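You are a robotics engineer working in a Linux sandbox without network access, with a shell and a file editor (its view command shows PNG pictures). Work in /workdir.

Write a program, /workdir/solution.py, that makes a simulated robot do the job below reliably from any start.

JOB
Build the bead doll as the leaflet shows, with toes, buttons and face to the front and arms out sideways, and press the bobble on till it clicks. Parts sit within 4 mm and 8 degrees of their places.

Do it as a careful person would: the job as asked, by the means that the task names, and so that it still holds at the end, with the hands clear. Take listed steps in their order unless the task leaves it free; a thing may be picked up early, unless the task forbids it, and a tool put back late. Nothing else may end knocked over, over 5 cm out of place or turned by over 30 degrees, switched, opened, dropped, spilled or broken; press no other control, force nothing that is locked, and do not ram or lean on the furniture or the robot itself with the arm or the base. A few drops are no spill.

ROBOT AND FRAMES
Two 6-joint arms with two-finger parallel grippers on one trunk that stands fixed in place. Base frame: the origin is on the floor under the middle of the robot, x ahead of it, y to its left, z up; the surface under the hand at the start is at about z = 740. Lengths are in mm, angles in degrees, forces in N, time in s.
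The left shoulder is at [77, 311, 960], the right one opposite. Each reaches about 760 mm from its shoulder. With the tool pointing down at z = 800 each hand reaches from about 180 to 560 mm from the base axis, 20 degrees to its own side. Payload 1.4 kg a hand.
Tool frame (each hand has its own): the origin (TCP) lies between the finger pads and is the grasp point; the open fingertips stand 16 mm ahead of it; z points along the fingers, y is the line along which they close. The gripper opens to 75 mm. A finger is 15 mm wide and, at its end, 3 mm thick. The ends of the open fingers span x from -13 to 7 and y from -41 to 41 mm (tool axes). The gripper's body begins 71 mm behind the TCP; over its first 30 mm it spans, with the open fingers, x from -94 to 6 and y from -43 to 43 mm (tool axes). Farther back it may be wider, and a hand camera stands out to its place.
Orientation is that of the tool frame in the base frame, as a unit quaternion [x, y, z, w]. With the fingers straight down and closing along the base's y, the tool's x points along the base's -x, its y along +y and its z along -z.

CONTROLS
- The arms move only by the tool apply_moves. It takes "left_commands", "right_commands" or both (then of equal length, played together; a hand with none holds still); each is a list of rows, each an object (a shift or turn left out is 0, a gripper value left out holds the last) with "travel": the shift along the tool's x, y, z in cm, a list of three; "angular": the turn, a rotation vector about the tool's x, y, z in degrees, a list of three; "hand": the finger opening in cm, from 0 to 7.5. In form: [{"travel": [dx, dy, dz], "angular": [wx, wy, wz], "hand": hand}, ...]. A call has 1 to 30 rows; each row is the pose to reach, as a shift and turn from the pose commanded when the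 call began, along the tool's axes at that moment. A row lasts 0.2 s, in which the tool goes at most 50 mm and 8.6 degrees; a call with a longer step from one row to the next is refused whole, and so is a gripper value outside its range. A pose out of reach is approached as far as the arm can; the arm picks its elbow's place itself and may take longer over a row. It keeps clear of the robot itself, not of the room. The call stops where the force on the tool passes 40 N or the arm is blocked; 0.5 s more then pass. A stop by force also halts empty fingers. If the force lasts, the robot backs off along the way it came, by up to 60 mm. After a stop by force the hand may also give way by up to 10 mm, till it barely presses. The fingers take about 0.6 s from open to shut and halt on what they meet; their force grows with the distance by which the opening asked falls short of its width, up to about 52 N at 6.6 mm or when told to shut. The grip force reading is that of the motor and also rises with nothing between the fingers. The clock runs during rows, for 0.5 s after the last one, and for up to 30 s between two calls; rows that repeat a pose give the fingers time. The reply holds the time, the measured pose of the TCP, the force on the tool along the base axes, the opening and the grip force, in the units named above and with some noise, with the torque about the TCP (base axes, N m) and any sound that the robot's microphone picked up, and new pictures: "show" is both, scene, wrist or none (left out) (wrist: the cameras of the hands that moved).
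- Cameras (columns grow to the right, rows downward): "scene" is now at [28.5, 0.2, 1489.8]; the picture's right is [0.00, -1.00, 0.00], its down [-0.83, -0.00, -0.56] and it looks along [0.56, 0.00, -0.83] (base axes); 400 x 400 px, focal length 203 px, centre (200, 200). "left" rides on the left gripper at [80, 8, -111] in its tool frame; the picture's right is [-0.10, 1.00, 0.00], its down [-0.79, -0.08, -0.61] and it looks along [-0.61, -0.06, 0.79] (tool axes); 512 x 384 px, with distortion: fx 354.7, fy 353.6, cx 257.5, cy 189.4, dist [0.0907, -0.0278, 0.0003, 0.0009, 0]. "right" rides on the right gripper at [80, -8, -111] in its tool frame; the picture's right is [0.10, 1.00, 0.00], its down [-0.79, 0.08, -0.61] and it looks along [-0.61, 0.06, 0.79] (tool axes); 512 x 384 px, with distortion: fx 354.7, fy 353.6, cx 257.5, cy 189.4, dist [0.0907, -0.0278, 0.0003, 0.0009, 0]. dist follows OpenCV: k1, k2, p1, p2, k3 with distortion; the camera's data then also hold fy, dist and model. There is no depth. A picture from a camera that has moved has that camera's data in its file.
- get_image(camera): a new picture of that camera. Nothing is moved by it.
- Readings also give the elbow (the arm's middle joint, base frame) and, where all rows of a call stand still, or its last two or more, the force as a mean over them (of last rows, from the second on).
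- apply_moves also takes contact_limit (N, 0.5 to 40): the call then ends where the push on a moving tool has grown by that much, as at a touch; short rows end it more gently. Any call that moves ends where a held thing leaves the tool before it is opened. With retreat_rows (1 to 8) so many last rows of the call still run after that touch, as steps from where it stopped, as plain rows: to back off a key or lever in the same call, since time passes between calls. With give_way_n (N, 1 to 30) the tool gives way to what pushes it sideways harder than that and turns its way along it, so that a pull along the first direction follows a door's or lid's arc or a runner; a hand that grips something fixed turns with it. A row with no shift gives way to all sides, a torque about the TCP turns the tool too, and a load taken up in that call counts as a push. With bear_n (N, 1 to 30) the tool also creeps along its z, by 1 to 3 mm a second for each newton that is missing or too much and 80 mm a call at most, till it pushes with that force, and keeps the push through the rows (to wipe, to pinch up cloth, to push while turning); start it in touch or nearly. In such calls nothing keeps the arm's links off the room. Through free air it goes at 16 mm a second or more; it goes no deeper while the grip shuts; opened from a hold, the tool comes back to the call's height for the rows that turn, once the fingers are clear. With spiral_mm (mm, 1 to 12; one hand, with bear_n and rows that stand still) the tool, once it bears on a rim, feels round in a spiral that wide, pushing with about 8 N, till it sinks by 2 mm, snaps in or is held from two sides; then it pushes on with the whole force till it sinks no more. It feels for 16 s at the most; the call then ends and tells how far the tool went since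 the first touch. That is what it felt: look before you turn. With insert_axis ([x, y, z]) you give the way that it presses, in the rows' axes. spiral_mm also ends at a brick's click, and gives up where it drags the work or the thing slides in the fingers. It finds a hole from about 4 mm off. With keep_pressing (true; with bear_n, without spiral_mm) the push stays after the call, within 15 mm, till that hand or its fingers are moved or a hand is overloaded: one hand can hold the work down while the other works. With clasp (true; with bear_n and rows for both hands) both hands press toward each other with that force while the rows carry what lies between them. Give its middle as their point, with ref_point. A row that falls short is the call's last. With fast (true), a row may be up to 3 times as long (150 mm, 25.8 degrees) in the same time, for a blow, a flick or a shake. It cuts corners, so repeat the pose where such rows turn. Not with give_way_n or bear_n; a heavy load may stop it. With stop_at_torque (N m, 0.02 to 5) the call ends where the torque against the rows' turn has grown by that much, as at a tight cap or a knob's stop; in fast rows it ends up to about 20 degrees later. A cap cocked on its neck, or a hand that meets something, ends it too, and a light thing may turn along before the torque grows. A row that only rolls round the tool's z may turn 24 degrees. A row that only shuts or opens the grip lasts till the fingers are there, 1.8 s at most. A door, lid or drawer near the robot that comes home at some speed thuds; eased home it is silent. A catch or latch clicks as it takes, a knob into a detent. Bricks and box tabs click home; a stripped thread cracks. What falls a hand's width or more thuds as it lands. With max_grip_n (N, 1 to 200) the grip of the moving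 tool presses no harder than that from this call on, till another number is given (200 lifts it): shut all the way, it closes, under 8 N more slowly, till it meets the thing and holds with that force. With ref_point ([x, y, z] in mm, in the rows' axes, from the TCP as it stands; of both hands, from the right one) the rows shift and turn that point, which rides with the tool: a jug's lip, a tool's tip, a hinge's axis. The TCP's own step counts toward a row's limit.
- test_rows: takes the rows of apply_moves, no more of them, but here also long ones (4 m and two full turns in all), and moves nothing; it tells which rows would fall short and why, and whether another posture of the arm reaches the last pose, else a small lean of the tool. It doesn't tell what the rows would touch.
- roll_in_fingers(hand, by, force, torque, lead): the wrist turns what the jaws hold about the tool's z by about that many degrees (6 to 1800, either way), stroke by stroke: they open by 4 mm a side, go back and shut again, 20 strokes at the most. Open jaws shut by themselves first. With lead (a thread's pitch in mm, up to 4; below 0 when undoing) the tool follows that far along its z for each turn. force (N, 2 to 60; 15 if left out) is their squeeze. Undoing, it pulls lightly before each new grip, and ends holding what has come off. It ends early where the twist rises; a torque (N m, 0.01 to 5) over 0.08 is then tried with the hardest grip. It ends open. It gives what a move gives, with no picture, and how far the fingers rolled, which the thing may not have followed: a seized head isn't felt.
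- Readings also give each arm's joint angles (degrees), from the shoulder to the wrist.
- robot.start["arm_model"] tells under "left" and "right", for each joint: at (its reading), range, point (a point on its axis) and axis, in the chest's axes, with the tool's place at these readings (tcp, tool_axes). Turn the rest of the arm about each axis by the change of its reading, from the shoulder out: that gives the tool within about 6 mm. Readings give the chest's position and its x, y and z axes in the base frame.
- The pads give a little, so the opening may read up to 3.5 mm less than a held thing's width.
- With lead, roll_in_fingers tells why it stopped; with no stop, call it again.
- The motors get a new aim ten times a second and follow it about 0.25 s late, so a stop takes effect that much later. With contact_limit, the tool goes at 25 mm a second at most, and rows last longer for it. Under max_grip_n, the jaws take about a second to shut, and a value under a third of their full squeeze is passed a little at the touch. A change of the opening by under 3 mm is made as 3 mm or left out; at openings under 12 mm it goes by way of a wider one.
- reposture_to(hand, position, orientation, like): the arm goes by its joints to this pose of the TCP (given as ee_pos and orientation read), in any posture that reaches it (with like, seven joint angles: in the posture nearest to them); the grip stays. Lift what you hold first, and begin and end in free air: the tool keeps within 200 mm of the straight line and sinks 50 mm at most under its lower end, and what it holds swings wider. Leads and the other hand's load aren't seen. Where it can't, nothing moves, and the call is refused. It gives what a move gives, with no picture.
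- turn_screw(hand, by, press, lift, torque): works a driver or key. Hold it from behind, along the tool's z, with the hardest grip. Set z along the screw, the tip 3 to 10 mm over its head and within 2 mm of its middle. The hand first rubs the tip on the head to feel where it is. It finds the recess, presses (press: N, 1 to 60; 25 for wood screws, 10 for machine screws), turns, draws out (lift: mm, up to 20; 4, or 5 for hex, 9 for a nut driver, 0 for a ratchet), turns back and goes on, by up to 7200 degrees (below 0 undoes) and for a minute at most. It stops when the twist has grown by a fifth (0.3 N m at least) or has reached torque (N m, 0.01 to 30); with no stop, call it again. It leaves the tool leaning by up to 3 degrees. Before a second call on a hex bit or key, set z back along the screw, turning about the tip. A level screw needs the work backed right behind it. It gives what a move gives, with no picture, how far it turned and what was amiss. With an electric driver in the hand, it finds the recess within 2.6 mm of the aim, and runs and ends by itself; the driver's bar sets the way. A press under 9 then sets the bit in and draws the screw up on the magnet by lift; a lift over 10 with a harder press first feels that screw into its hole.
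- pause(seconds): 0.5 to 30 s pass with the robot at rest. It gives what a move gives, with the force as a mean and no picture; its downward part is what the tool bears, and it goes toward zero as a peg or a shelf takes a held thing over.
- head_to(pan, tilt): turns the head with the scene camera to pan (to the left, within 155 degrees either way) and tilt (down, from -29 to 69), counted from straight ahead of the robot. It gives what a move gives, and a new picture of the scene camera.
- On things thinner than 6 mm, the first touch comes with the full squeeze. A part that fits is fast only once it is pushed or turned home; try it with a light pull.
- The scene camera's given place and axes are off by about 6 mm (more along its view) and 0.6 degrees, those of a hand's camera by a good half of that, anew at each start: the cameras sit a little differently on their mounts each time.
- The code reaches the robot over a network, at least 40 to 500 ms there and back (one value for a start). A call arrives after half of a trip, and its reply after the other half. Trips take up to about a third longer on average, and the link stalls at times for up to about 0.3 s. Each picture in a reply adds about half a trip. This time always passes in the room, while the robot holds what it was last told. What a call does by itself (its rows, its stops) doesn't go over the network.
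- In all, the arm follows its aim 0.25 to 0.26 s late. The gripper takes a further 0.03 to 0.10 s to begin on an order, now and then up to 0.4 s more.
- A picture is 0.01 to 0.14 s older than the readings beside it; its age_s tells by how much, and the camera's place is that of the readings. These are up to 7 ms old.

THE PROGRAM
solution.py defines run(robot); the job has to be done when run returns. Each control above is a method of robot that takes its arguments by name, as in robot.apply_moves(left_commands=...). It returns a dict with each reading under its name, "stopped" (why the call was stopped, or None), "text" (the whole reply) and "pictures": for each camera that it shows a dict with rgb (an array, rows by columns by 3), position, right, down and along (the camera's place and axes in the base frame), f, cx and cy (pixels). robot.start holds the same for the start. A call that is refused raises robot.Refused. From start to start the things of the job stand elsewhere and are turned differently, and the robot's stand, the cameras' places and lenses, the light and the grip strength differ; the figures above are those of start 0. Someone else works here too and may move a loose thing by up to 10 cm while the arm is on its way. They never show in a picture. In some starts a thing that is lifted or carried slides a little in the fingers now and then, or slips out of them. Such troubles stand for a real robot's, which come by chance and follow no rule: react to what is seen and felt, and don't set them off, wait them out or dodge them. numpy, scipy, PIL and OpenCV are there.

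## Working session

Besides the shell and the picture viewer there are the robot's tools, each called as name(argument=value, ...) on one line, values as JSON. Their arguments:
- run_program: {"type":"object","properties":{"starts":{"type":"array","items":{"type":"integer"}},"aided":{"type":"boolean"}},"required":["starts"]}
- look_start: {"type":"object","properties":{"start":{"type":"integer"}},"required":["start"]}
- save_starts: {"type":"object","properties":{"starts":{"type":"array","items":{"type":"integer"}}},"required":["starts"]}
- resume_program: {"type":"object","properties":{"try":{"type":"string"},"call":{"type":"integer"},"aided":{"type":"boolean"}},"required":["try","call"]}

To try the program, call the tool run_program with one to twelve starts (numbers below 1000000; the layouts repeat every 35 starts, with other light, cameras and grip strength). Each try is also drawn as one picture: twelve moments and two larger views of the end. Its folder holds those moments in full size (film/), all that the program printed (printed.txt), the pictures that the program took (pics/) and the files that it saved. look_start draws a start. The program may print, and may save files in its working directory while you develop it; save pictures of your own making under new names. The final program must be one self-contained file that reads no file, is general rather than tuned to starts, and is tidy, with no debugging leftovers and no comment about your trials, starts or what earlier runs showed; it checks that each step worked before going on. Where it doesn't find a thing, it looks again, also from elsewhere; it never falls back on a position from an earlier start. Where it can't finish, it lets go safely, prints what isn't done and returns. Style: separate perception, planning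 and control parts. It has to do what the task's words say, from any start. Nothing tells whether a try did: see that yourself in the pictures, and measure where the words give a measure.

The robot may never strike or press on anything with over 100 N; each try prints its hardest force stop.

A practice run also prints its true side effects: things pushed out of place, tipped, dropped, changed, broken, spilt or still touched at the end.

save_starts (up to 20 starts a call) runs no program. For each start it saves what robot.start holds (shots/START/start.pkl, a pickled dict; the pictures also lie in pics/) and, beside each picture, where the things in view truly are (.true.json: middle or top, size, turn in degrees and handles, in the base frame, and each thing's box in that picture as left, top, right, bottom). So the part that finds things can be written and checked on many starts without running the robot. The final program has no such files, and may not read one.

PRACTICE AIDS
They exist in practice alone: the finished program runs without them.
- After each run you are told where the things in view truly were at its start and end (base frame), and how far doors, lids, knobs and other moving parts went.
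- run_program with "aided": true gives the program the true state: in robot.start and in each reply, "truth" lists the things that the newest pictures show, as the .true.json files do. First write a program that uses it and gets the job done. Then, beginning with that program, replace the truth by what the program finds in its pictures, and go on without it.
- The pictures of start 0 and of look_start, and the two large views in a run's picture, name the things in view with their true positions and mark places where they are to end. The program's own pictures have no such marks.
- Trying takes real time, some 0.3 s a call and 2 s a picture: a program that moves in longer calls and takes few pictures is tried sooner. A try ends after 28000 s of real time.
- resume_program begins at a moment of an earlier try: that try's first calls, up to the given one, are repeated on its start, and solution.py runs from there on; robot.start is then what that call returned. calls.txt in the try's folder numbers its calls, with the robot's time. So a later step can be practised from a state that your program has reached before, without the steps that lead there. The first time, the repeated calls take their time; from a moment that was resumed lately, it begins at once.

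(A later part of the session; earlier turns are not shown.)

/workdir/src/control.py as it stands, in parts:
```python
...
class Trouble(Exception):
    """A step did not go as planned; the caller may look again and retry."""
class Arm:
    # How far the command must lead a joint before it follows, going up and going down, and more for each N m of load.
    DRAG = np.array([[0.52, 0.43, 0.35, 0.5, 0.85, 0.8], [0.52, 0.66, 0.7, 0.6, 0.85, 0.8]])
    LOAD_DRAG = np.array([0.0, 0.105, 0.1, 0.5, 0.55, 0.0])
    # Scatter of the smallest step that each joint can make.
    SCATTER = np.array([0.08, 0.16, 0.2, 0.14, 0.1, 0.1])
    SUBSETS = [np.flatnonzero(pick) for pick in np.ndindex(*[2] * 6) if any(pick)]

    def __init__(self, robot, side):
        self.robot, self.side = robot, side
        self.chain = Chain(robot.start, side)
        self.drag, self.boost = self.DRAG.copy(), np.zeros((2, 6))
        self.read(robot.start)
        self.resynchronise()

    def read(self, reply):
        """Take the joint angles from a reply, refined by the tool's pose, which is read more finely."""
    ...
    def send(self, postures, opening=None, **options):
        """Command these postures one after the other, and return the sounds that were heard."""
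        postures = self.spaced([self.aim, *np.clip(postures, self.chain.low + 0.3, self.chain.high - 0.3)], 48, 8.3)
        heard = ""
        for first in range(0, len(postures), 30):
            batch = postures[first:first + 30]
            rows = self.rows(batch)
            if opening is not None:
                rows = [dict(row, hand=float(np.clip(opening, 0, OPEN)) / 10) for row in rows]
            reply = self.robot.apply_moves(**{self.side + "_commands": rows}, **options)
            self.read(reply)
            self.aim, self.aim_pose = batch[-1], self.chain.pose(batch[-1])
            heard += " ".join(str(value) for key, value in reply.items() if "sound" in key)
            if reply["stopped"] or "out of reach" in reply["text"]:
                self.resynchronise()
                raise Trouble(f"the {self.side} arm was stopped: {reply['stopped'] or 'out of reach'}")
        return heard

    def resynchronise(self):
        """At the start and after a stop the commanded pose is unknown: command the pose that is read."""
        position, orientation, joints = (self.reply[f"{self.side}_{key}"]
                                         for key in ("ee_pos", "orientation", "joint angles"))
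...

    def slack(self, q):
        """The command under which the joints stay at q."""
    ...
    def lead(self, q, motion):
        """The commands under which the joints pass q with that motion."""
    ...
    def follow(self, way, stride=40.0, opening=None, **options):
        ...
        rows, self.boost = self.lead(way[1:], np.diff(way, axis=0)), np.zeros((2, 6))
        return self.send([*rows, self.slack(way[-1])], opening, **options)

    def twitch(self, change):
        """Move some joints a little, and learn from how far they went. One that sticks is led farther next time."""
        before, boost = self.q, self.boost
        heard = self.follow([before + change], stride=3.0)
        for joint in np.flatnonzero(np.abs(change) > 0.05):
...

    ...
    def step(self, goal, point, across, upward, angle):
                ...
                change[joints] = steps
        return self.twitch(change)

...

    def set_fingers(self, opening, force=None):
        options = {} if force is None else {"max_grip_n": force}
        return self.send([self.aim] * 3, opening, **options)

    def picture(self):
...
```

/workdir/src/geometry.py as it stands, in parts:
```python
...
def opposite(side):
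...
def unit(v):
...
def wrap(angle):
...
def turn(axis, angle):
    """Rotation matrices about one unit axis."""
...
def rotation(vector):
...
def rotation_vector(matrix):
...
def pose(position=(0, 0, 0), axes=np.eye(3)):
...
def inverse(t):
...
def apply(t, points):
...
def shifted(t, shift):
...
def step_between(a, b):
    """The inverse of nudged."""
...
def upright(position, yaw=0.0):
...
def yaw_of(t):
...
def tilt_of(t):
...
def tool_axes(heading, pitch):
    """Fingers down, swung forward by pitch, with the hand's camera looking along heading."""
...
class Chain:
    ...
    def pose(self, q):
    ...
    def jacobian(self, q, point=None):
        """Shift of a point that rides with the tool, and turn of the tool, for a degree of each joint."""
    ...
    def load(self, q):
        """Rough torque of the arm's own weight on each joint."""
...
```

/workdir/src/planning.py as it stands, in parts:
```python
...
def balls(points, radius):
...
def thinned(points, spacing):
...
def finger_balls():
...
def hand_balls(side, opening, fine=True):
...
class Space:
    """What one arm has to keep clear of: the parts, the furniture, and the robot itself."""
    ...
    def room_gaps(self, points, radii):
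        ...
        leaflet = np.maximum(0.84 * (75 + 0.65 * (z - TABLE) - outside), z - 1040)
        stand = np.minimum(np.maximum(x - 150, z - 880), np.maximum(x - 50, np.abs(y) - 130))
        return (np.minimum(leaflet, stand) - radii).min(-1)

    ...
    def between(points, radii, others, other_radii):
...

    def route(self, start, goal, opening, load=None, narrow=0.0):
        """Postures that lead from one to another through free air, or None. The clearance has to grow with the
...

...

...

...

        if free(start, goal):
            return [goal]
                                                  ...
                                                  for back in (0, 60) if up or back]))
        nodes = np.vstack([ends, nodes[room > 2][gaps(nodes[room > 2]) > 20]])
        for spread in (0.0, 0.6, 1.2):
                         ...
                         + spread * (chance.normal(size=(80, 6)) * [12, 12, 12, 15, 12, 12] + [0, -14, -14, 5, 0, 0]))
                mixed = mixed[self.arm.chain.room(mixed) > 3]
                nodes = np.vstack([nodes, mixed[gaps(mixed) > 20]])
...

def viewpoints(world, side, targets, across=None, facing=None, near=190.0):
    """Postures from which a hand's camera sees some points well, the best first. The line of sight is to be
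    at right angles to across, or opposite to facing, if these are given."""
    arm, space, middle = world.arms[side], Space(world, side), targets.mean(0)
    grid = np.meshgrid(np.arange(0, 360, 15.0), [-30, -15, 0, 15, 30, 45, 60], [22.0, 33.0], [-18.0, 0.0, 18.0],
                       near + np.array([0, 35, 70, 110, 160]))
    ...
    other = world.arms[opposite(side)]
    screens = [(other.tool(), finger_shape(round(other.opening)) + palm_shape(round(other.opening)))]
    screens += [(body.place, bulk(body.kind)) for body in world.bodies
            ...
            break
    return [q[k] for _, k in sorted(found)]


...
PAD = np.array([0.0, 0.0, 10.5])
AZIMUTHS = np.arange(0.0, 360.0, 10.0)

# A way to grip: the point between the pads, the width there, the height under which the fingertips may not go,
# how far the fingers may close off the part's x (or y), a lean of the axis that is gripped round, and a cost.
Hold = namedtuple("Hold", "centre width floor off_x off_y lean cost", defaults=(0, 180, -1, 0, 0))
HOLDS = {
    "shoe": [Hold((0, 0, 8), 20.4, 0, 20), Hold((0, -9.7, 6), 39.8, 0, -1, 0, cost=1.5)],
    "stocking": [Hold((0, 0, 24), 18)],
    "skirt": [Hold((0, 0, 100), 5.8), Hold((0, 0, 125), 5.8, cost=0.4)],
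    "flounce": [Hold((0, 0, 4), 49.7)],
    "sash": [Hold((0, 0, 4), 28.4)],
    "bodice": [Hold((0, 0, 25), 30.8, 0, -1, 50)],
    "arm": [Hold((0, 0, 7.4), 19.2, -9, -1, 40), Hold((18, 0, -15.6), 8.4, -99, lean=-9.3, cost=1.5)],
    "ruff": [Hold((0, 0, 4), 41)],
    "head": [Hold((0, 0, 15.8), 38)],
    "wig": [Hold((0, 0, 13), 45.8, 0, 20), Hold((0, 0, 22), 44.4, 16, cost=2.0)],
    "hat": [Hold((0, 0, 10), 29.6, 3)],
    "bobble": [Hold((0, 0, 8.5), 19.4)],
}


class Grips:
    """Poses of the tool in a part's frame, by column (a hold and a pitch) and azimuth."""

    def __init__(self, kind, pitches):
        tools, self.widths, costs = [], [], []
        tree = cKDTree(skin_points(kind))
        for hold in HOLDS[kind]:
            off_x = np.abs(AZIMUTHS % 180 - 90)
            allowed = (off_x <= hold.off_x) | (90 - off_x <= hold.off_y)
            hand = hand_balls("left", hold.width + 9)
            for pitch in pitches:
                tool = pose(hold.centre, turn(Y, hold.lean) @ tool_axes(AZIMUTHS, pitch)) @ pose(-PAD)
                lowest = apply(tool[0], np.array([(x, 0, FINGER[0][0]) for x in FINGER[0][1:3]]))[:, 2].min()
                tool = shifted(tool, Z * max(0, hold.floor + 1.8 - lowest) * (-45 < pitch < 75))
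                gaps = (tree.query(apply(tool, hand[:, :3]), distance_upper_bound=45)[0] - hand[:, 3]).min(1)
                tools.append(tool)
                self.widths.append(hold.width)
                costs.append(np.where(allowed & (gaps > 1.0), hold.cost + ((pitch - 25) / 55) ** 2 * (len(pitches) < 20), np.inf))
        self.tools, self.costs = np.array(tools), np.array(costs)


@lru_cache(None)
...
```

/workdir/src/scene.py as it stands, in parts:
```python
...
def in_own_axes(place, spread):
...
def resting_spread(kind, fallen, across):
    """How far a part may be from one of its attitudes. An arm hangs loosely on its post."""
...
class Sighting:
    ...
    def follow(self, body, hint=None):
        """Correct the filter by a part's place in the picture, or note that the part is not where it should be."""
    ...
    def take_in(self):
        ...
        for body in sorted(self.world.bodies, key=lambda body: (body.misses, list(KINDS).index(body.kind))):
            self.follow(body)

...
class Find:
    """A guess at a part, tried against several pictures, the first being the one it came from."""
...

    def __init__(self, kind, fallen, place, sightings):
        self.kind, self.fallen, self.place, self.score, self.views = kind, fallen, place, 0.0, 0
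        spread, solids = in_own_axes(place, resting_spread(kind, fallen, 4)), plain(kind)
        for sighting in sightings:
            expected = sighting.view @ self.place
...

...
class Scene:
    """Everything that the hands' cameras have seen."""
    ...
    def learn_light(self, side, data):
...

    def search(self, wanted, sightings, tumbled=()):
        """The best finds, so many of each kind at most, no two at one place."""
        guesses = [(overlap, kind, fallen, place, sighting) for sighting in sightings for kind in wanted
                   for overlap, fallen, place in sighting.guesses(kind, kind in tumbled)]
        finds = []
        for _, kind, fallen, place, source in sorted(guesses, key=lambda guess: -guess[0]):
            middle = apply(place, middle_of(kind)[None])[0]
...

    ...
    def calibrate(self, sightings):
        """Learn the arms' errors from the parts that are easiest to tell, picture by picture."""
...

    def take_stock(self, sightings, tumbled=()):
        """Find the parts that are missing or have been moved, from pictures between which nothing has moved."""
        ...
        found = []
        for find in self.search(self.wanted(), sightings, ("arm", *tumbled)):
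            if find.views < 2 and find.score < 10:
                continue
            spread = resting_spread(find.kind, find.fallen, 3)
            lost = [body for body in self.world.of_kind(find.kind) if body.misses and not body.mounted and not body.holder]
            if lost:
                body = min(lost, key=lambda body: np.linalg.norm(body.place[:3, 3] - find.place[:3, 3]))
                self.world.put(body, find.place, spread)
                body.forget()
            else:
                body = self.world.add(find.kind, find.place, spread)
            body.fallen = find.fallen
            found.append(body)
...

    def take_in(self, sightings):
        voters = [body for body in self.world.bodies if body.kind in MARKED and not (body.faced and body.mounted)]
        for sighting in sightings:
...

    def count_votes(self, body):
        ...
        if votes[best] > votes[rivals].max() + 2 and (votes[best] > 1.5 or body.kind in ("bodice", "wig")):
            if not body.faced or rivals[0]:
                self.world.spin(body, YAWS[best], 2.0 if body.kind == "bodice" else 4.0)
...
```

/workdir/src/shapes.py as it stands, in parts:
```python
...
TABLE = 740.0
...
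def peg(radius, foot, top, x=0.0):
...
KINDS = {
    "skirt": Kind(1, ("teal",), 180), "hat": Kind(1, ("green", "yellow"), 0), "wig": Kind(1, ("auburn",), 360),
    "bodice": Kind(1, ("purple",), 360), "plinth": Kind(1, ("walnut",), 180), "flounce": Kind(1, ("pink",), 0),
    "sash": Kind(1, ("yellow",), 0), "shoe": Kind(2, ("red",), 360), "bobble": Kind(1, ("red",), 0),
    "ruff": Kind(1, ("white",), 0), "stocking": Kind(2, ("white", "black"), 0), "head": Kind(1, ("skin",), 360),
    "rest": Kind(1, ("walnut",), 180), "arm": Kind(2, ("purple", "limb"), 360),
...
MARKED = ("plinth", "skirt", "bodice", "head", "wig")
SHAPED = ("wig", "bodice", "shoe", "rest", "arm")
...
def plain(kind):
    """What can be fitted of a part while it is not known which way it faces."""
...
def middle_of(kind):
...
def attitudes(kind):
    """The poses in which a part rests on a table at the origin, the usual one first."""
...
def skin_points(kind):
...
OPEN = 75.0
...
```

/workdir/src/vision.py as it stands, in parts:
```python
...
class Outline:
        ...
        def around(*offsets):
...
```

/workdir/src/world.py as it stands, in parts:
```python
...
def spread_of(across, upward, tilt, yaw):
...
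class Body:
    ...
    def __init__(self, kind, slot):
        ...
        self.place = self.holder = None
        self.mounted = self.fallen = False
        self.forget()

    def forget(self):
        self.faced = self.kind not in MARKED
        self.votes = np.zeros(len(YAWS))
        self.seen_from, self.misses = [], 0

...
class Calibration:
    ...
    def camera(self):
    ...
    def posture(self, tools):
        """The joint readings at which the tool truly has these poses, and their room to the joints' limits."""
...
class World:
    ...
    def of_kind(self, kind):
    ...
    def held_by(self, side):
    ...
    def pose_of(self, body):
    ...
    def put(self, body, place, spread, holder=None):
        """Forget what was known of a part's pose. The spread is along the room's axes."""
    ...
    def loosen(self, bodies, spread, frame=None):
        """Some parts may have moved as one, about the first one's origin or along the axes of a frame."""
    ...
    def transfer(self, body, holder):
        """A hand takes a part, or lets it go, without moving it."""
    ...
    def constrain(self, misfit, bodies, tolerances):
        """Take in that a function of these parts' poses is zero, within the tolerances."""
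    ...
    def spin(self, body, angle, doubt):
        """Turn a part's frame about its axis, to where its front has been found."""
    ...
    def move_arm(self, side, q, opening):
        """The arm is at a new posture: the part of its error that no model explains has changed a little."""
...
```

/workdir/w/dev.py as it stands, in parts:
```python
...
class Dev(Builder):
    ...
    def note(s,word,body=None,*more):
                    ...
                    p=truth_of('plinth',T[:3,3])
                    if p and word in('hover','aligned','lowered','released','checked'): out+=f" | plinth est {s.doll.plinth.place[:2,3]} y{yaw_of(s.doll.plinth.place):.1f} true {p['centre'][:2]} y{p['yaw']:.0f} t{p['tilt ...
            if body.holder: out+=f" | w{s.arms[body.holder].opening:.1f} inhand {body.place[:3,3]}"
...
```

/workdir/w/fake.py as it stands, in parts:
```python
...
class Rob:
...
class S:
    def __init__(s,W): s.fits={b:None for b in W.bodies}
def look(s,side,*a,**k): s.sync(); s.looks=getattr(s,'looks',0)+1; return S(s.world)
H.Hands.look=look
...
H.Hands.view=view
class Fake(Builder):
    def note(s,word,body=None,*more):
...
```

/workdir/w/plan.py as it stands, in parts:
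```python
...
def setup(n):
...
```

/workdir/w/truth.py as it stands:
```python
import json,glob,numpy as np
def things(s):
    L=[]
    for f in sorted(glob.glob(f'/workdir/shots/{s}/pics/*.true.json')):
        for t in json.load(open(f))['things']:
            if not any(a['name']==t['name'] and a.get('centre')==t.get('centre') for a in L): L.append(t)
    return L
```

```bash
cd /workdir; cp -r src w/src_v1; python - <<'E'
s=open('src/planning.py').read()
s=s.replace("""        stand = np.minimum(np.maximum(x - 150, z - 880), np.maximum(x - 50, np.abs(y) - 130))
""","""        stand = np.minimum(np.hypot(np.maximum(x - 159, 0), np.maximum(z - 856, 0)), np.maximum(x - 50, np.abs(y) - 130))
""")
a=s.index("    def route(self"); b=s.index("        if free(start, goal):")
s=s[:a]+'''    def route(self, start, goal, opening, load=None, narrow=0.0, height=0.0):
        """Postures that lead from one to another through free air, or None. The clearance has to grow with the
        distance from both ends, once that is more than narrow. Away from the ends the way keeps to that height."""
        def gaps(q):
            return np.minimum(*self.gaps(np.array(q), opening, load, 25.0))

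        def length(a, b):
            return np.linalg.norm((a - b) * [7, 8, 6, 4, 3, 1.5], axis=-1)

        ends, end_gaps = np.array([start, goal]), gaps([start, goal])
        tips = self.arm.tool(ends)[:, :3, 3]

        def high(q):
            at = self.arm.tool(q)[:, :3, 3]
            ramps = tips[:, 2] - 12 + 0.7 * np.maximum(cdist(at[:, :2], tips[:, :2]) - 25, 0)
            return at[:, 2] > np.minimum(ramps.min(1), TABLE + height)

        def free(a, b):
            way = np.linspace(a, b, int(length(a, b) / 14) + 2)
            needed = np.minimum(20, (end_gaps - 2 + 0.05 * np.maximum(length(way[:, None], ends) - narrow, 0)).min(1))
            return high(way).all() and all((gaps(way[k::4]) >= needed[k::4]).all() for k in range(min(4, len(way))))

'''+s[b:]
s=s.replace("nodes[room > 2][gaps(nodes[room > 2]) > 20]])","nodes[(room > 2) & high(nodes) & (gaps(nodes) > 20)]])")
s=s.replace("mixed = mixed[self.arm.chain.room(mixed) > 3]","mixed = mixed[(self.arm.chain.room(mixed) > 3) & high(mixed)]")
s=s.replace('''def viewpoints(world, side, targets, across=None, facing=None, near=190.0):
    """Postures from which a hand's camera sees some points well, the best first. The line of sight is to be
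    at right angles to across, or opposite to facing, if these are given."""
    arm, space, middle = world.arms[side], Space(world, side), targets.mean(0)
''','''def viewpoints(world, side, other_posture, targets, across=None, facing=None, near=190.0):
    """Postures from which a hand's camera sees some points well, each with a cost. The line of sight is to be
    at right angles to across, or opposite to facing, if these are given."""
    arm, space, middle = world.arms[side], Space(world, side, (), other_posture), targets.mean(0)
''')
s=s.replace("screens = [(other.tool(), finger","screens = [(other.tool(other_posture), finger")
s=s.replace("    return [q[k] for _, k in sorted(found)]","    return [(cost, side, q[k]) for cost, k in sorted(found)[:4]]")
a=s.index("# A way to grip:"); 
s=s[:a]+'''# A way to grip: the point between the pads, the width there, the height under which the fingertips may not go,
# how far the fingers may close off the part's x (or y), a lean of the axis that is gripped round, and a cost.
Hold = namedtuple("Hold", "centre width floor off_x off_y lean cost", defaults=(0, 180, -1, 0, 0))
HOLDS = {
    "shoe": [Hold((0, 0, 8), 20.4, 0, 20), Hold((0, -9.7, 6), 39.8, 0, -1, 0, cost=1.5)],
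    "stocking": [Hold((0, 0, 24), 18), Hold((0, 0, 11), 18, cost=3.0)],
    "skirt": [Hold((0, 0, 100), 5.8), Hold((0, 0, 125), 5.8, cost=0.4)],
    "flounce": [Hold((0, 0, 4), 49.7)],
    "sash": [Hold((0, 0, 4), 28.4)],
    "bodice": [Hold((0, 0, 25), 30.8, 0, -1, 50)],
    "arm": [Hold((0, 0, 7.4), 19.2, -9, -1, 40), Hold((18, 0, -15.6), 8.4, -99, lean=-9.3, cost=1.5),
            Hold((18.9, 0, -21), 8.4, -99, lean=-9.3, cost=1.5)],
    "ruff": [Hold((0, 0, 4), 41)],
    "head": [Hold((0, 0, 15.8), 38)],
    "wig": [Hold((0, 0, 13), 45.8, 0, 20), Hold((0, 0, 22), 44.4, 16, cost=2.0)],
    "hat": [Hold((0, 0, 10), 29.6, 3), Hold((0, 0, 1), 54, -9, cost=6.0)],
    "bobble": [Hold((0, 0, 8.5), 19.4)],
}


class Grips:
    """Poses of the tool in a part's frame, by column (a hold and a pitch) and azimuth."""

    def __init__(self, kind, pitches):
        tools, self.widths, costs = [], [], []
        tree, top = cKDTree(skin_points(kind)), skin_points(kind)[:, 2].max()
        for hold in HOLDS[kind]:
            off_x = np.abs(AZIMUTHS % 180 - 90)
            allowed = (off_x <= hold.off_x) | (90 - off_x <= hold.off_y)
            hand = hand_balls("left", hold.width + 9)
            for pitch in pitches:
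                tool = pose(hold.centre, turn(Y, hold.lean) @ tool_axes(AZIMUTHS, pitch)) @ pose(-PAD - 2 * Z * bool(hold.lean))
                tips = apply(tool[0], np.array([(x, 0, FINGER[0][0]) for x in FINGER[0][1:3]]))[:, 2]
                tool = shifted(tool, Z * max(0, hold.floor + 1.8 - tips.min()) * (-45 < pitch < 75))
                tool = shifted(tool, Z * min(0, top - 1.8 - tips.max()) * (not -135 < pitch < 135))
                gaps = (tree.query(apply(tool, hand[:, :3]), distance_upper_bound=45)[0] - hand[:, 3]).min(1)
                tools.append(tool)
                self.widths.append(hold.width)
                costs.append(np.where(allowed & (gaps > 1.0), hold.cost + 2 / np.maximum(gaps, 0.1) - 0.5, np.inf))
        self.tools, self.costs = np.array(tools), np.array(costs)


@lru_cache(None)
def grips(kind, all_round):
    return Grips(kind, np.arange(-180.0, 180.0, 10.0) if all_round else np.arange(-30.0, 71.0, 10.0))


class Stop:
    """A pose in which a part can be let go. It is reached straight down from rise, and may drop the last bit.
    A peg is given as the part that it belongs to and the height of its tip."""

    def __init__(self, place, rise=35.0, cost=0.0, drop=0.0, peg=None):
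        self.place, self.rise, self.cost, self.drop, self.peg = place, rise, cost, drop, peg

    def shares_peg(self, other):
        return bool(self.peg and other.peg and self.peg[0] is other.peg[0]
                    and np.linalg.norm(self.place[:2, 3] - other.place[:2, 3]) < 8)


Grasp = namedtuple("Grasp", "cost side grip width")
# A move ends at a stop, or in the air where the other hand takes the part with its own grasp.
Move = namedtuple("Move", "cost grasp place stop drop taker", defaults=(None, 0.0, None))


class Journey:
    """The search for the cheapest sequence of moves of a part, by either hand, by way of stops."""

    LEG = 6.0

    def __init__(self, world, body, start, goals, parking):
        self.world, self.body, self.round = world, body, not KINDS[body.kind].period
        self.spaces = [Space(world, side, [body], parking[opposite(side)]) for side in SIDES]
        table = grips(body.kind, body.fallen or body.kind == "arm")
        self.tools, self.widths, self.grip_costs = table.tools, np.array(table.widths), table.costs
        if body.holder:
            self.tools = np.vstack([self.tools, (upright((0, 0, 0), AZIMUTHS) @ inverse(body.place))[None]])
            self.widths = np.r_[self.widths, body.width]
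            self.grip_costs = np.vstack([self.grip_costs, np.where((AZIMUTHS == 0) | self.round, 0, np.inf)])
        self.start, self.goals = start, goals
        self.stops, self.costs, self.drops, self.checked = [], {}, {}, {}
        self.add([start] * bool(start) + goals)

    def add(self, stops):
        """Cost of each grip of each hand at these stops, as far as reach and earlier trouble go."""
        for stop in stops:
            tools = stop.place @ self.tools
            costs = np.full((2, *self.grip_costs.shape), np.inf)
            likely = np.isfinite(self.grip_costs) & (tools[..., 2, 2] < 0.05) & (np.abs(tools[..., 2, 1]) < 0.45)
            tools = tools[likely]
            pitch = np.degrees(np.arctan2(-tools[:, 2, 0], -tools[:, 2, 2]))
            for k, space in enumerate(self.spaces):
                room = space.arm.posture(np.array([shifted(tools, Z * h) for h in (0, stop.rise + 8)]))[1].min(0)
                cost = (self.grip_costs[likely] + ((pitch - 25) / 55) ** 2) / 2 + 8 / np.maximum(room, 1)
                for side, tool in self.body.troubles:
                    cost += 3.0 * (side == space.side) * (np.abs((tools - tool)[:, :3] * [1, 1, 1, 0.008]).max((1, 2)) < 0.4)
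                costs[k][likely] = np.where(room > (2.5 if self.body.holder else 4), cost, np.inf)
            self.stops.append(stop)
            self.costs[stop], self.drops[stop] = costs, np.zeros(costs.shape)
            self.checked[stop] = ~np.isfinite(costs)

    def check(self, stop, side, column):
        """Add the cost of tight room, for all azimuths of one column."""
        space, picked = self.spaces[side], (side, column, ~self.checked[stop][side, column])
        tools = (stop.place @ self.tools[column])[picked[2]]
        heights = np.r_[np.arange(0, stop.drop + 1, 12.0), stop.drop + min(stop.rise, 20)]
        q = space.arm.posture(np.vstack([shifted(tools, Z * height) for height in heights]))[0]
        gaps, table = (values.reshape(len(heights), -1) for values in space.gaps(q, self.widths[column] + 4, reach=10.0))
        gaps = np.minimum.accumulate(np.where(table > 0.6, gaps, 0)[::-1])[::-1][:-1]
        extra = np.where(gaps > 0.7, 4 / np.maximum(gaps, 0.1) + heights[:-1, None] / 25, np.inf)
        self.costs[stop][picked] += extra.min(0)
        self.drops[stop][picked] = heights[extra.argmin(0)]
        self.checked[stop][side, column] = True

    def exact(self, stop):
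        for side, column in np.argwhere(~self.checked[stop].all(-1)):
            self.check(stop, side, column)
        return self.costs[stop]

    def cheapest(self):
        """The best way by the costs known so far, as (stop, index of the grip) for each taking and leaving."""
        full = np.array([self.costs[stop] for stop in self.stops])
        costs = (full.min(-1, keepdims=True) if self.round else full).reshape(len(self.stops), -1)
        own = np.array([stop.cost for stop in self.stops])
        remaining, onward = np.where([stop in self.goals for stop in self.stops], own, np.inf), {}
        for _ in range(5 if len(self.stops) > len(self.goals) + 1 - bool(self.body.holder) else 0):
            arriving = costs + remaining[:, None]
            leaving = costs + arriving.min(0) + self.LEG + own[:, None]
            for k in np.flatnonzero(leaving.min(1) < remaining - 1e-6):
                if self.stops[k] not in (self.start, *self.goals):
                    remaining[k], onward[k] = leaving[k].min(), leaving[k].argmin()
        arriving = costs + remaining[:, None]
        shape = (*full.shape[1:3], 1 if self.round else len(AZIMUTHS))
        if self.start:
            grip = (costs[0] + arriving.min(0)).argmin()
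            total, visits = costs[0, grip] + arriving[:, grip].min(), [(0, grip)]
        else:
            grip = np.ravel_multi_index((SIDES.index(self.body.holder), shape[1] - 1, 0), shape)
            total, visits = arriving[:, grip].min(), []
        while np.isfinite(total):
            k = arriving[:, grip].argmin()
            visits.append((k, grip))
            if k not in onward:
                break
            grip = onward[k]
            visits.append((k, grip))
        indices = [(self.stops[k], *np.unravel_index(grip, shape)) for k, grip in visits]
        return total, [(stop, (side, column, self.costs[stop][side, column].argmin() if self.round else azimuth))
                       for stop, side, column, azimuth in indices]

    def solve(self):
        """The first move of the best way, or None."""
        while True:
            total, visits = self.cheapest()
            if not np.isfinite(total):
                return None
            unchecked = [(stop, index) for stop, index in visits if not self.checked[stop][index]]
            for stop, index in unchecked:
                if not self.checked[stop][index]:
                    self.check(stop, *index[:2])
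            if not unchecked:
                break
        (_, taken), (stop, left) = visits[0], visits[bool(self.start)]
        grip = self.tools[taken[1:]] if self.start else inverse(self.body.place)
        place = stop.place @ self.tools[left[1:]] @ inverse(grip)
        return Move(total, Grasp(0.0, SIDES[left[0]], grip, self.widths[left[1]]), place, stop, self.drops[stop][left])


@lru_cache(None)
def swept_hand(width):
    """A hand that opens from a width to let a part go: a tree of its fingers' points, and its larger balls."""
    finger = thinned(finger_balls()[finger_balls()[:, 2] > -40, :3], 3.0)
    points = [(finger + Y * (width + slack) / 2) * [1, sign, 1] for sign in (-1, 1) for slack in (0, Relay.SLACK)]
    large = np.vstack([hand_balls(side, width + Relay.SLACK, False) for side in SIDES])
    return cKDTree(np.vstack(points)), large[large[:, 2] < -50]


class Relay:
    """The search for a way to pass a part from hand to hand, once or twice, between taking and leaving it."""

    SLACK, STAND_OFF, PASS = 16.0, 60.0, 5.0

    def __init__(self, journey):
        self.journey, self.world, self.body = journey, journey.world, journey.body
        self.chance = np.random.default_rng(len(self.body.troubles))

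    def some(self, costs, count):
        """So many cheap grasps for each hand, with some variety."""
        grasps = []
        for side, table in zip(SIDES, costs):
            order = (table + self.chance.uniform(0, 2.5, table.shape)).argsort(None)[:count]
            grasps += [Grasp(table[k], side, self.journey.tools[k], self.journey.widths[k[0]])
                       for k in zip(*np.unravel_index(order, table.shape)) if np.isfinite(table[k])]
        return grasps

    def crowding(self, a, b):
        """The cost of the tight room between two hands that hold the part at once."""
        relative = inverse(a.grip) @ b.grip
        if a.side == b.side or relative[2, 2] > 0.15:
            return np.inf
        (tree, large), (other_tree, other_large) = swept_hand(a.width), swept_hand(b.width)
        if Space.between(apply(relative, other_large[:, :3])[None], other_large[:, 3], large[:, :3], large[:, 3]) < 15:
            return np.inf
        gap = min(tree.query(apply(relative, other_tree.data), distance_upper_bound=14)[0].min(), 14) - 1
        return self.PASS + 14 / gap + relative[2, 2] / 2 if gap > 3 else np.inf

    def meeting(self, a, b):
        """A pose of the part in which both hands get at it with room to spare, or None."""
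        places = pose(self.chance.uniform((280, -140, 880), (480, 220, 1100), (6000, 3)),
                      Rotation.from_quat(self.chance.normal(size=(6000, 4))).as_matrix())
        places = places[np.linalg.norm(places[:, :2, 3] - self.world.of_kind("plinth")[0].place[:2, 3], axis=1) > 100]
        q, room = zip(*[self.world.arms[grasp.side].posture(places @ grasp.grip @ pose(-back * Z))
                        for grasp in (a, b) for back in (0, self.STAND_OFF)])
        room = np.min(room, 0)
        for k in np.argsort(places[:, 2, 3] / 25 - np.minimum(room, 22))[:25]:
            ways = [Space(self.world, grasp.side, [self.body], other[k]).gaps(own[k][None], grasp.width + self.SLACK)
                    for grasp, own, other in ((a, q[1], q[2]), (b, q[3], q[0])) if room[k] > 8]
            if ways and np.min(ways) > 10:
                return places[k]

    def first_move(self, chains):
        """Of chains of grasps, each after its cost, the best in which the hands can meet."""
        for cost, *chain in sorted(chains, key=lambda chain: chain[0])[:12]:
            if np.isfinite(cost):
                places = [self.meeting(a, b) for a, b in zip(chain, chain[1:])]
                if all(place is not None for place in places):
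                    return Move(cost, chain[0], places[0], taker=chain[1])

    def solve(self):
        journey, body = self.journey, self.body
        known = slice(None, -1 if body.holder else None)
        ends = np.min([journey.exact(goal)[:, known] for goal in journey.goals], 0)
        leaves = self.some(ends.min(-1, keepdims=True) + 0 * AZIMUTHS if journey.round else ends, 60)
        if body.holder:
            takes = [Grasp(0.0, body.holder, inverse(body.place), body.width)]
        else:
            takes = self.some(journey.exact(journey.start), 30)
        move = self.first_move([(a.cost + self.crowding(a, b) + b.cost, a, b) for a in takes for b in leaves])
        if move is None and takes and leaves:
            chains = []
            for middle in self.some([journey.grip_costs[known] / 4] * 2, 220):
                firsts, lasts = ([grasp for grasp in grasps if grasp.side != middle.side][:14] for grasps in (takes, leaves))
                if firsts and lasts:
                    before, after = ([grasp.cost + self.crowding(grasp, middle) for grasp in grasps] for grasps in (firsts, lasts))
                    chains.append((min(before) + middle.cost + min(after), firsts[np.argmin(before)], middle,
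                                   lasts[np.argmin(after)]))
            move = self.first_move(chains)
        return move
'''
open('src/planning.py','w').write(s)

s=open('src/world.py').read()
s=s.replace("""        self.mounted = self.fallen = False
        self.forget()
""","""        self.mounted = self.fallen = self.aloft = False
        self.width, self.troubles, self.corrections = 0.0, [], 0
        self.forget()
""")
s=s.replace("""        self.faced = self.kind not in MARKED
""","""        self.faced, self.examined = self.kind not in MARKED, False
""")
open('src/world.py','w').write(s)
E
python - <<'E'
import sys; sys.path.insert(0,'/workdir/w')
from tr import *
for n in (23,2,17,8):
    print(n,[(t['name'][:14],np.round(t['centre'][:2]).tolist(),round(t['yaw'])) for t in things(n) if 'plinth' in t['name'] or 'leaflet' in t['name']])
E
ls shots/23 shots/23/pics
```

```text
23 [('doll plinth', [430.0, -6.0], 165)]
2 [('doll plinth', [393.0, 132.0], -52)]
17 [('doll plinth', [508.0, 94.0], -107)]
8 [('doll plinth', [510.0, 54.0], -44)]
shots/23:
pics
start.pkl

shots/23/pics:
000_left.json
000_left.png
000_left.true.json
000_right.json
000_right.png
000_right.true.json
000_scene.json
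000_scene.png
000_scene.true.json
```

```bash
cd /workdir; python - <<'E'
import cv2,json
im=cv2.imread('shots/23/pics/000_scene.png'); cv2.imwrite('w/a.png',cv2.resize(im[60:300,60:360],None,fx=2.5,fy=2.5,interpolation=cv2.INTER_CUBIC))
for t in json.load(open('shots/23/pics/000_scene.true.json')):
    if 'leaf' in t['name'] or 'plinth' in t['name'] or 'rest' in t['name']: print(str(t)[:330])
E
```

```text
Traceback (most recent call last):
  File "<stdin>", line 4, in <module>
TypeError: string indices must be integers, not 'str'
```

View /workdir/w/a.png

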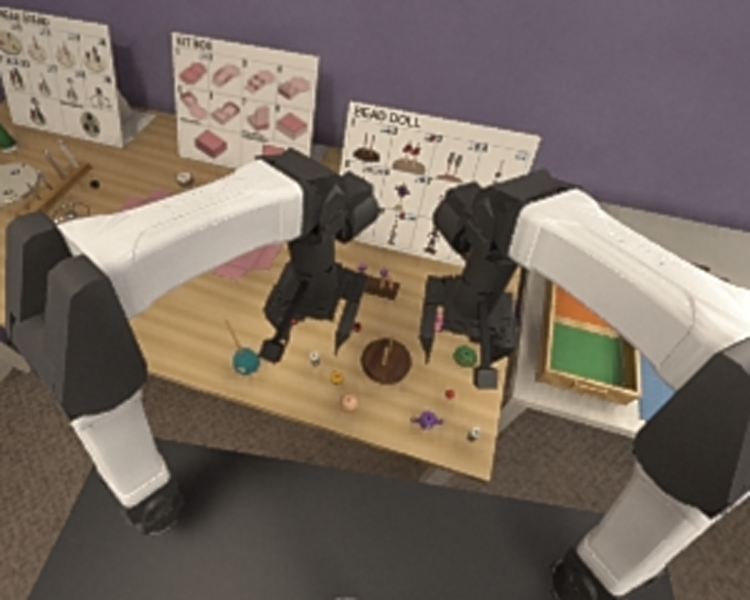

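```bash
cd /workdir; python - <<'E'
import sys,json; sys.path.insert(0,'w')
from tr import *
d=json.load(open('shots/23/pics/000_scene.true.json')); print({k:(str(v)[:150]) for k,v in d.items()})
for n in range(35):
    L=things(n); p=[t for t in L if 'plinth' in t['name']][0]; r=[t for t in L if 'rest' in t['name']]; l=[t for t in L if 'leaf' in t['name']]
    print(n,round(p['yaw']),r and round(r[0]['yaw']),l and round(l[0]['yaw']),end=' | ')
E
```

```text
{'time_s': '0.0', 'things': "[{'name': 'doll plinth', 'centre': [430.0, -6.0, 783.0], 'size': [110.0, 110.0, 85.0], 'yaw': 165.0, 'tilt': 0, 'foot_top_z': [740.0, 825.0], 'box': ["}
0 -86 [] [] | 1 -101 [] [] | 2 -52 [] [] | 3 -100 [] [] | 4 -54 [] [] | 5 -57 [] [] | 6 -54 [] [] | 7 -54 [] [] | 8 -44 [] [] | 9 -56 [] [] | 10 -54 [] [] | 11 -98 [] [] | 12 -68 [] [] | 13 -49 [] [] | 14 -102 -117 [] | 15 -83 [] [] | 16 -54 -53 -54 | 17 -107 -110 [] | 18 -60 [] [] | 19 -54 [] [] | 20 -68 [] [] | 21 -62 -19 [] | 22 -72 [] [] | 23 165 [] [] | 24 -49 [] [] | 25 -60 [] [] | 26 -54 [] [] | 27 -54 [] [] | 28 -39 -135 [] | 29 -75 [] [] | 30 -79 [] [] | 31 -55 [] [] | 32 -53 [] [] | 33 -54 -69 -54 | 34 -90 [] [] | 
```

look_start(start=23)

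```text
time_s: 0.0
left_ee_pos: [311.8, 113.0, 981.5]
left_orientation: [0.006, 1.0, -0.007, 0.001]
left_force: [-0.3, -1.1, -0.3]
left_wrist_torque: [-0.02, -0.02, 0.0]
left_width: 74.9
left_finger_force: 0.0
left_joint angles: [32.1, 16.7, 0.0, 85.0, 77.8, 89.4, 31.4]
left_elbow: [141.0, 249.0, 1212.9]
right_ee_pos: [316.9, -102.3, 980.9]
right_orientation: [-0.005, 1.0, 0.002, 0.002]
right_force: [0.6, 0.5, 0.3]
right_wrist_torque: [0.04, 0.01, 0.01]
right_width: 74.9
right_finger_force: 0.1
right_joint angles: [33.4, 19.2, 0.0, 81.8, 78.7, 90.0, 32.8]
right_elbow: [149.0, -241.0, 1209.1]
chest position: [0.2, 0.2, 960.0]
chest axes: [[1.0, -0.0002, 0.0], [0.0002, 1.0, 0.0], [0.0, 0.0, 1.0]]
head pan, tilt: [9.2, 60.0]
pictures: runs/024_start23/pics/000_scene.png, runs/024_start23/pics/000_right.png, runs/024_start23/pics/000_left.png
```

```bash
cd /workdir; python - <<'E'
import cv2,numpy as np,json
ims=[cv2.imread(f'runs/024_start23/pics/000_{c}.png') for c in ('scene','left')]
ims[0]=cv2.resize(ims[0][100:292,100:300],None,fx=2,fy=2)
cv2.imwrite('w/a.png',np.hstack(ims))
print([k for k in json.load(open('runs/024_start23/pics/000_left.json'))]); 
t=json.load(open('shots/23/pics/000_left.true.json')); print(t.keys(), [x for x in t['things'] if 'plinth' in x['name']])
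E
ls runs/024_start23/pics
```

```text
['position', 'right', 'down', 'along', 'f', 'cx', 'cy', 'fy', 'dist', 'model', 'age_s']
dict_keys(['time_s', 'things']) [{'name': 'doll plinth', 'centre': [430.0, -6.0, 783.0], 'size': [110.0, 110.0, 85.0], 'yaw': 165.0, 'tilt': 0, 'foot_top_z': [740.0, 825.0], 'box': [121, 112, 220, 197]}]
000_left.json
000_left.png
000_right.json
000_right.png
000_scene.json
000_scene.png
```

View /workdir/w/a.png

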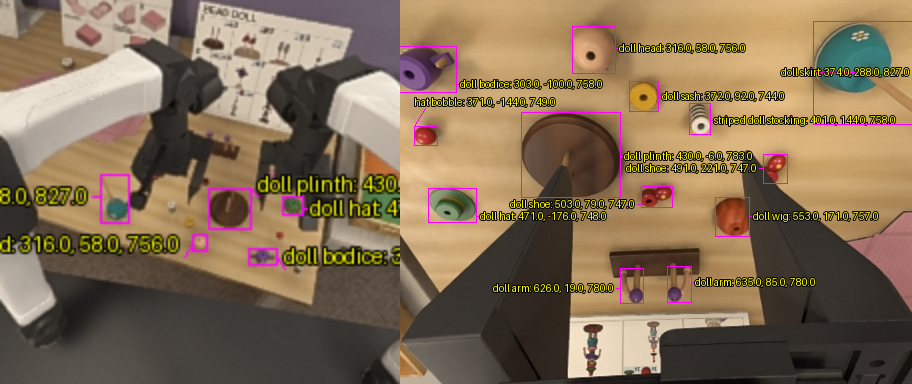

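```bash
cd /workdir; ls runs/019_start12/pics | head -40 | tr '\n' ' '; python - <<'E'
import cv2,numpy as np,json,glob
out=[]
for f in sorted(glob.glob('runs/019_start12/pics/*.json')):
    if 'true' in f or 'scene' in f: continue
    d=json.load(open(f)); R=np.array([d['right'],d['down'],d['along']]); 
    for name,P in (('p',None),):
        import sys; 
    out.append((f,d,R))
import re
txt=open('runs/019_start12/log.txt').read(); m=re.search(r'plinth est \[ ?([\d.]+) +([-\d.]+) ?\]',txt); P=np.array([float(m.group(1)),float(m.group(2)),750]); print(P)
ims=[];seen=[]
for f,d,R in out[:60]:
    v=R@(P-d['position']); 
    if v[2]<50: continue
    u=v[:2]/v[2]*d['f']+[d['cx'],d['cy']]; h=70*d['f']/v[2]; b=np.degrees(np.arctan2(*(d['position']-P)[1::-1]))
    if 40<u[0]<470 and 40<u[1]<330 and all(abs((b-s+180)%360-180)>35 for s in seen):
        seen.append(b); im=cv2.imread(f[:-4]+'png'); k=110/h
        z=cv2.warpAffine(im,np.array([[k,0,110-k*u[0]],[0,k,110-k*u[1]]]),(220,220),flags=cv2.INTER_CUBIC); z=np.clip(z*1.6,0,255).astype(np.uint8); cv2.putText(z,f'{b:.0f}',(3,14),0,.5,(0,255,255)); ims.append(z)
cv2.imwrite('w/a.png',np.hstack(ims[:6])); print(seen)
E
```

```text
000_left.json 000_left.png 000_right.json 000_right.png 000_scene.json 000_scene.png 008_left.json 008_left.png 010_left.json 010_left.png 013_left.json 013_left.png 015_left.json 015_left.png 018_left.json 018_left.png 020_left.json 020_left.png 023_left.json 023_left.png 025_left.json 025_left.png 028_left.json 028_left.png 032_right.json 032_right.png 035_right.json 035_right.png 038_right.json 038_right.png 040_right.json 040_right.png 043_right.json 043_right.png 048_left.json 048_left.png 053_left.json 053_left.png 057_left.json 057_left.png [414.3 108.8 750. ]
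[np.float64(166.1005656787389), np.float64(-126.52988792802444), np.float64(113.37103931335696), np.float64(-90.8560555250106)]
```

View /workdir/w/a.png

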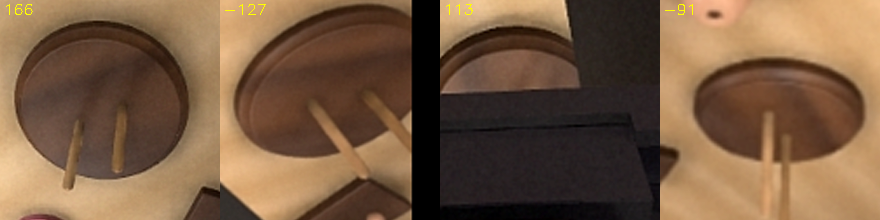

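```bash
cd /workdir; cat > src/doll.py <<'E'
from planning import *
# ---- begin
# ======================================================================================
# Planning, part 3: where the parts belong, and where they may be put down on the way
# ======================================================================================
# The leaflet's steps: the part, the part whose peg it goes on, its place there, and the height of the peg's tip.
Step = namedtuple("Step", "kind support sideways height tip")
STEPS = [Step("shoe", "plinth", 15, 16.0, 85), Step("stocking", "plinth", 15, 31.0, 85),
         Step("skirt", "plinth", 0, 66.7, 85), Step("flounce", "skirt", 0, 40.2, 175),
         Step("sash", "skirt", 0, 55.2, 175), Step("bodice", "skirt", 0, 64.2, 175),
         Step("arm", "bodice", 27, 19.8, 34.1), Step("ruff", "skirt", 0, 100.0, 175),
         Step("head", "skirt", 0, 107.5, 175), Step("wig", "skirt", 0, 113.2, 175),
         Step("hat", "skirt", 0, 146.8, 175), Step("bobble", "skirt", 0, 164.5, 175)]
STEP_OF = {step.kind: step for step in STEPS}
# How far up in a hollow part its hole begins.
MOUTHS = {"wig": 26.0}
HOVER = 22.0


class Doll:
    def __init__(self, world):
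        self.world, self.clicked = world, False
        self.plinth = world.of_kind("plinth")[0]
        if self.plinth.place[0, 1] < 0:
            world.spin(self.plinth, 180.0, 2.0)
        self.plinth.mounted = True
        self.table_top = ConvexHull([body.place[:2, 3] for body in world.bodies] + [(300, 0), (400, -50), (400, 100)]).equations

    @property
    def parts(self):
        return [self.plinth] + [body for body in self.world.bodies if body.mounted and body is not self.plinth]

    @property
    def front(self):
        return -self.plinth.place[:3, 1]

    def seats(self, kind):
        """The places for a kind of part, each as a stop."""
        step = STEP_OF[kind]
        support = self.world.of_kind(step.support)[0]
        to_front = wrap(yaw_of(self.plinth.place) - yaw_of(support.place))
        free_fall = 0 if KINDS[kind].period or kind == "bobble" else 60
        return [Stop(support.place @ upright((sign * step.sideways, 0, step.height), to_front + 180.0 * (kind == "arm" and sign < 0)),
                     step.tip - step.height + HOVER, drop=free_fall, peg=(support, step.tip - step.height))
                for sign in ((-1, 1) if step.sideways else (0,))]

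    def misfit(self, body):
        """How far a part is from the nearest of its seats: sideways, upwards and in yaw."""
        offset = min((inverse(seat.place) @ self.world.pose_of(body) for seat in self.seats(body.kind)),
                     key=lambda offset: np.linalg.norm(offset[:2, 3]))
        period = KINDS[body.kind].period
        yaw = (yaw_of(offset) + body.front + period / 2) % period - period / 2 if period else 0.0
        return np.hypot(*offset[:2, 3]), offset[2, 3], yaw

    def sits(self, body, height=4.0, angle=8.0):
        if not body.mounted or (body.kind == "bobble" and not self.clicked):
            return False
        _, above, yaw = self.misfit(body)
        return abs(above) < height and abs(yaw) < angle

    def next_kind(self):
        """The first kind in the leaflet's order that wants work. A part is set right more readily before it is covered."""
        for step, following in zip(STEPS, [*STEPS[1:], None]):
            covered = following and any(body.mounted for body in self.world.of_kind(following.kind))
            bodies = self.world.of_kind(step.kind)
            wanting = [body for body in bodies if not body.mounted
                       or (body.corrections < 4 and not self.sits(body, *((3.6, 6.5) if covered else (2.8, 4.0))))]
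            if wanting or len(bodies) < KINDS[step.kind].count:
                return step.kind, sorted(wanting, key=lambda body: (not body.holder, not body.mounted, body.misses))
        return None, []

    def undone(self):
        return [step.kind for step in STEPS if sum(map(self.sits, self.world.of_kind(step.kind))) < KINDS[step.kind].count]

    def goals(self, body):
        """The seats that no other part has taken, for each way round that the part may sit."""
        taken = [other.place[:2, 3] for other in self.world.of_kind(body.kind) if other.mounted and other is not body]
        turns = (0.0, 180.0) if KINDS[body.kind].period == 180 else (0.0,)
        return [Stop(seat.place @ upright((0, 0, 0), angle - body.front), seat.rise, drop=seat.drop, peg=seat.peg)
                for seat in self.seats(body.kind) if all(np.linalg.norm(seat.place[:2, 3] - at) > 10 for at in taken)
                for angle in turns]

    def haunts(self, kind):
        """Poses on the doll's pegs in which a part that was let go over them may have come to rest."""
        if not any(body.mounted for body in self.world.of_kind(STEP_OF[kind].support if kind in STEP_OF else None)):
            return []
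        yaws = np.arange(0.0, 360.0, 30.0) if kind in SHAPED else [0.0]
        return [seat.place @ upright((0, 0, height), yaw) for seat in self.seats(kind)
                for height in np.arange(0, seat.peg[1], 7.0) for yaw in (yaws if height < 10 else [0.0])]

    def departure(self, body):
        """A part's present pose as a stop, with the height it must be lifted to come off a peg."""
        place = self.world.pose_of(body)
        pegs = [(self.plinth, (0,) if body.kind == "skirt" else (-15, 15), 85)]
        for kind, sideways, tip in (("rest", (-26, 26), 65), ("bodice", (-27, 27), 34.1), ("skirt", (0,), 175)):
            pegs += [(support, sideways, tip) for support in self.world.of_kind(kind) if support is not body]
        for support, sideways, tip in pegs:
            x, y, z = (inverse(self.world.pose_of(support)) @ place)[:3, 3]
            threaded = 5 < z < tip - MOUTHS.get(body.kind, 0) - 3 and tilt_of(place) < 25
            if threaded and np.hypot(np.abs(x - np.array(sideways)).min(), y) < 4.5:
                return Stop(place, tip - z + HOVER, peg=(support, tip - z))
        return Stop(place)

    def adopt(self, body):
        """A part that was found anew belongs to the doll if it is on one of the pegs that are meant for it."""
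        if body.kind in STEP_OF and any(support.mounted for support in self.world.of_kind(STEP_OF[body.kind].support)):
            body.mounted = any(self.departure(body).shares_peg(seat) for seat in self.seats(body.kind))

    def follow_plinth(self, before):
        """The plinth was found at a new place, and what stands on it has gone along."""
        self.plinth.mounted, off = True, wrap(yaw_of(before) - yaw_of(self.plinth.place))
        self.world.spin(self.plinth, *((180.0 * (abs(off) > 90), 2.0) if self.plinth.faced else (off, 10.0)))
        self.plinth.faced = True
        for body in self.parts[1:]:
            body.place, body.misses = self.plinth.place @ inverse(before) @ body.place, 0
        self.world.loosen(self.parts, spread_of(2, 0.02, 0.02, 5))

    def grasped(self, body, side, centre, width):
        """The fingers have closed on a part, and have pushed that point of it to their middle."""
        body.aloft = bool(body.holder)
        if body.holder:
            self.world.transfer(body, None)
        self.world.loosen([body], spread_of(0.4, 0.3, 0.6, 3.0), body.place @ pose(centre))
        self.world.transfer(body, side)
        self.world.loosen([body], np.diag([0, 3.0, 0, 1.0, 0, 1.0]) ** 2, self.world.arms[side].tool() @ pose(PAD))
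        self.world.constrain(lambda place: apply(place, centre[None])[0, 1:2], [body], [0.3])
        body.mounted, body.width = False, width

    def carried(self, body, slip):
        """A held part may have slid between the pads."""
        spread = np.diag([1.0, 0.1, 1.0, 0.3, 1.5, 0.5]) ** 2 * slip ** 2
        self.world.loosen([body], spread, self.world.arms[body.holder].tool() @ pose(PAD))

    def dropped(self, body):
        self.world.put(body, upright((*self.world.pose_of(body)[:2, 3], TABLE)), spread_of(1, 1, 1, 1))
        body.misses = 3

    def released(self, body, support, relative):
        """A part has been let go, and has sunk to its place on a peg or on the table."""
        world = self.world
        world.transfer(body, None)
        body.fallen, body.mounted = bool(tilt_of(body.place) > 25), bool(support)
        world.loosen([body], spread_of(2.0, 30.0, 2.0, 2.5))
        if support:
            self.rocked()
            world.constrain(lambda own, base: step_between(base @ relative, own)[:5], [body, support], [0.5, 0.5, 1.5, 1.2, 1.2])
        else:
            world.constrain(lambda own: np.r_[own[2, 3] - relative[2, 3], (own[2, :3] - relative[2, :3])[:2] * 57],
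                            [body], [2, 8, 8] if body.fallen else [0.15, 0.15, 0.15])
            world.loosen([body], spread_of(4, 0, 0, 8) * body.fallen)

    def rocked(self):
        """Work on the doll may have shifted it, leant its spindle, and turned its beads."""
        self.world.loosen(self.parts, spread_of(0.8, 0.02, 0.02, 0.3))
        upper = [part for part in self.parts if part.kind not in ("plinth", "shoe", "stocking")]
        if upper:
            self.world.loosen(upper, spread_of(0.3, 0.1, 0.5, 0.5), self.world.of_kind("skirt")[0].place)
        for part in self.parts[1:]:
            self.world.loosen([part], spread_of(0.15, 0.05, 0.2, 1.0), part.place)
            part.votes *= 0.3

    def spots(self, body, count=5):
        """Free places on the table, spread over where the hands reach well."""
        grid = np.stack(np.meshgrid(np.arange(230.0, 600.0, 15.0), np.arange(-260.0, 400.0, 15.0)), -1).reshape(-1, 2)
        grid = grid[(grid @ self.table_top[:, :2].T + self.table_top[:, 2]).max(1) < -5]
        others = [apply(other.place, skin_points(other.kind))[:, :2] for other in self.world.bodies
                  if other is not body and not other.holder]
        room = cKDTree(np.vstack(others)).query(grid)[0] - np.linalg.norm(skin_points(body.kind)[:, :2], axis=1).max()
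        room = np.minimum(room, np.linalg.norm(grid - self.plinth.place[:2, 3], axis=1) - 100)
        merit, spots = np.where(room > 8, np.minimum(room, 40) - np.abs(grid[:, 0] - 370) / 12, -np.inf), []
        while len(spots) < count and np.isfinite(merit.max()):
            spots.append(grid[merit.argmax()])
            merit[np.linalg.norm(grid - spots[-1], axis=1) < 85] = -np.inf
        return spots

    def lay_bys(self, body):
        """Stops on the table where a part can be left and gripped anew. An arm cannot stand, and is laid as it lay."""
        if body.kind == "arm":
            lying = pose(axes=body.lay) @ pose(-middle_of("arm"))
            ways = [(shifted(lying, Z * (1 - apply(lying, skin_points("arm"))[:, 2].min())), 2.0)] * body.fallen
        else:
            ways = [(np.eye(4), 0.0)] + [(way, 2.0) for way in attitudes(body.kind)[1:] if 70 < tilt_of(way) < 110] * body.fallen
        return [Stop(upright((*spot, TABLE), yaw) @ way, cost=cost) for spot in self.spots(body) for way, cost in ways
                for yaw in (np.arange(0.0, 360.0, 30.0) if KINDS[body.kind].period or cost else [0.0])]

    def burden(self, body):
        """A fallen part that lies on this one, if there is any."""
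        cloud = apply(body.place, skin_points(body.kind))
        for other in self.world.bodies:
            if other.fallen and other is not body and not (other.holder or other.misses or body.mounted):
                points = apply(other.place, skin_points(other.kind))
                if points[:, 2].mean() > cloud[:, 2].mean() and cKDTree(cloud[:, :2]).query(points[:, :2])[0].min() < 3:
                    return other

    def neighbour(self, body):
        """The nearest loose part that may be in the fingers' way, if there is any."""
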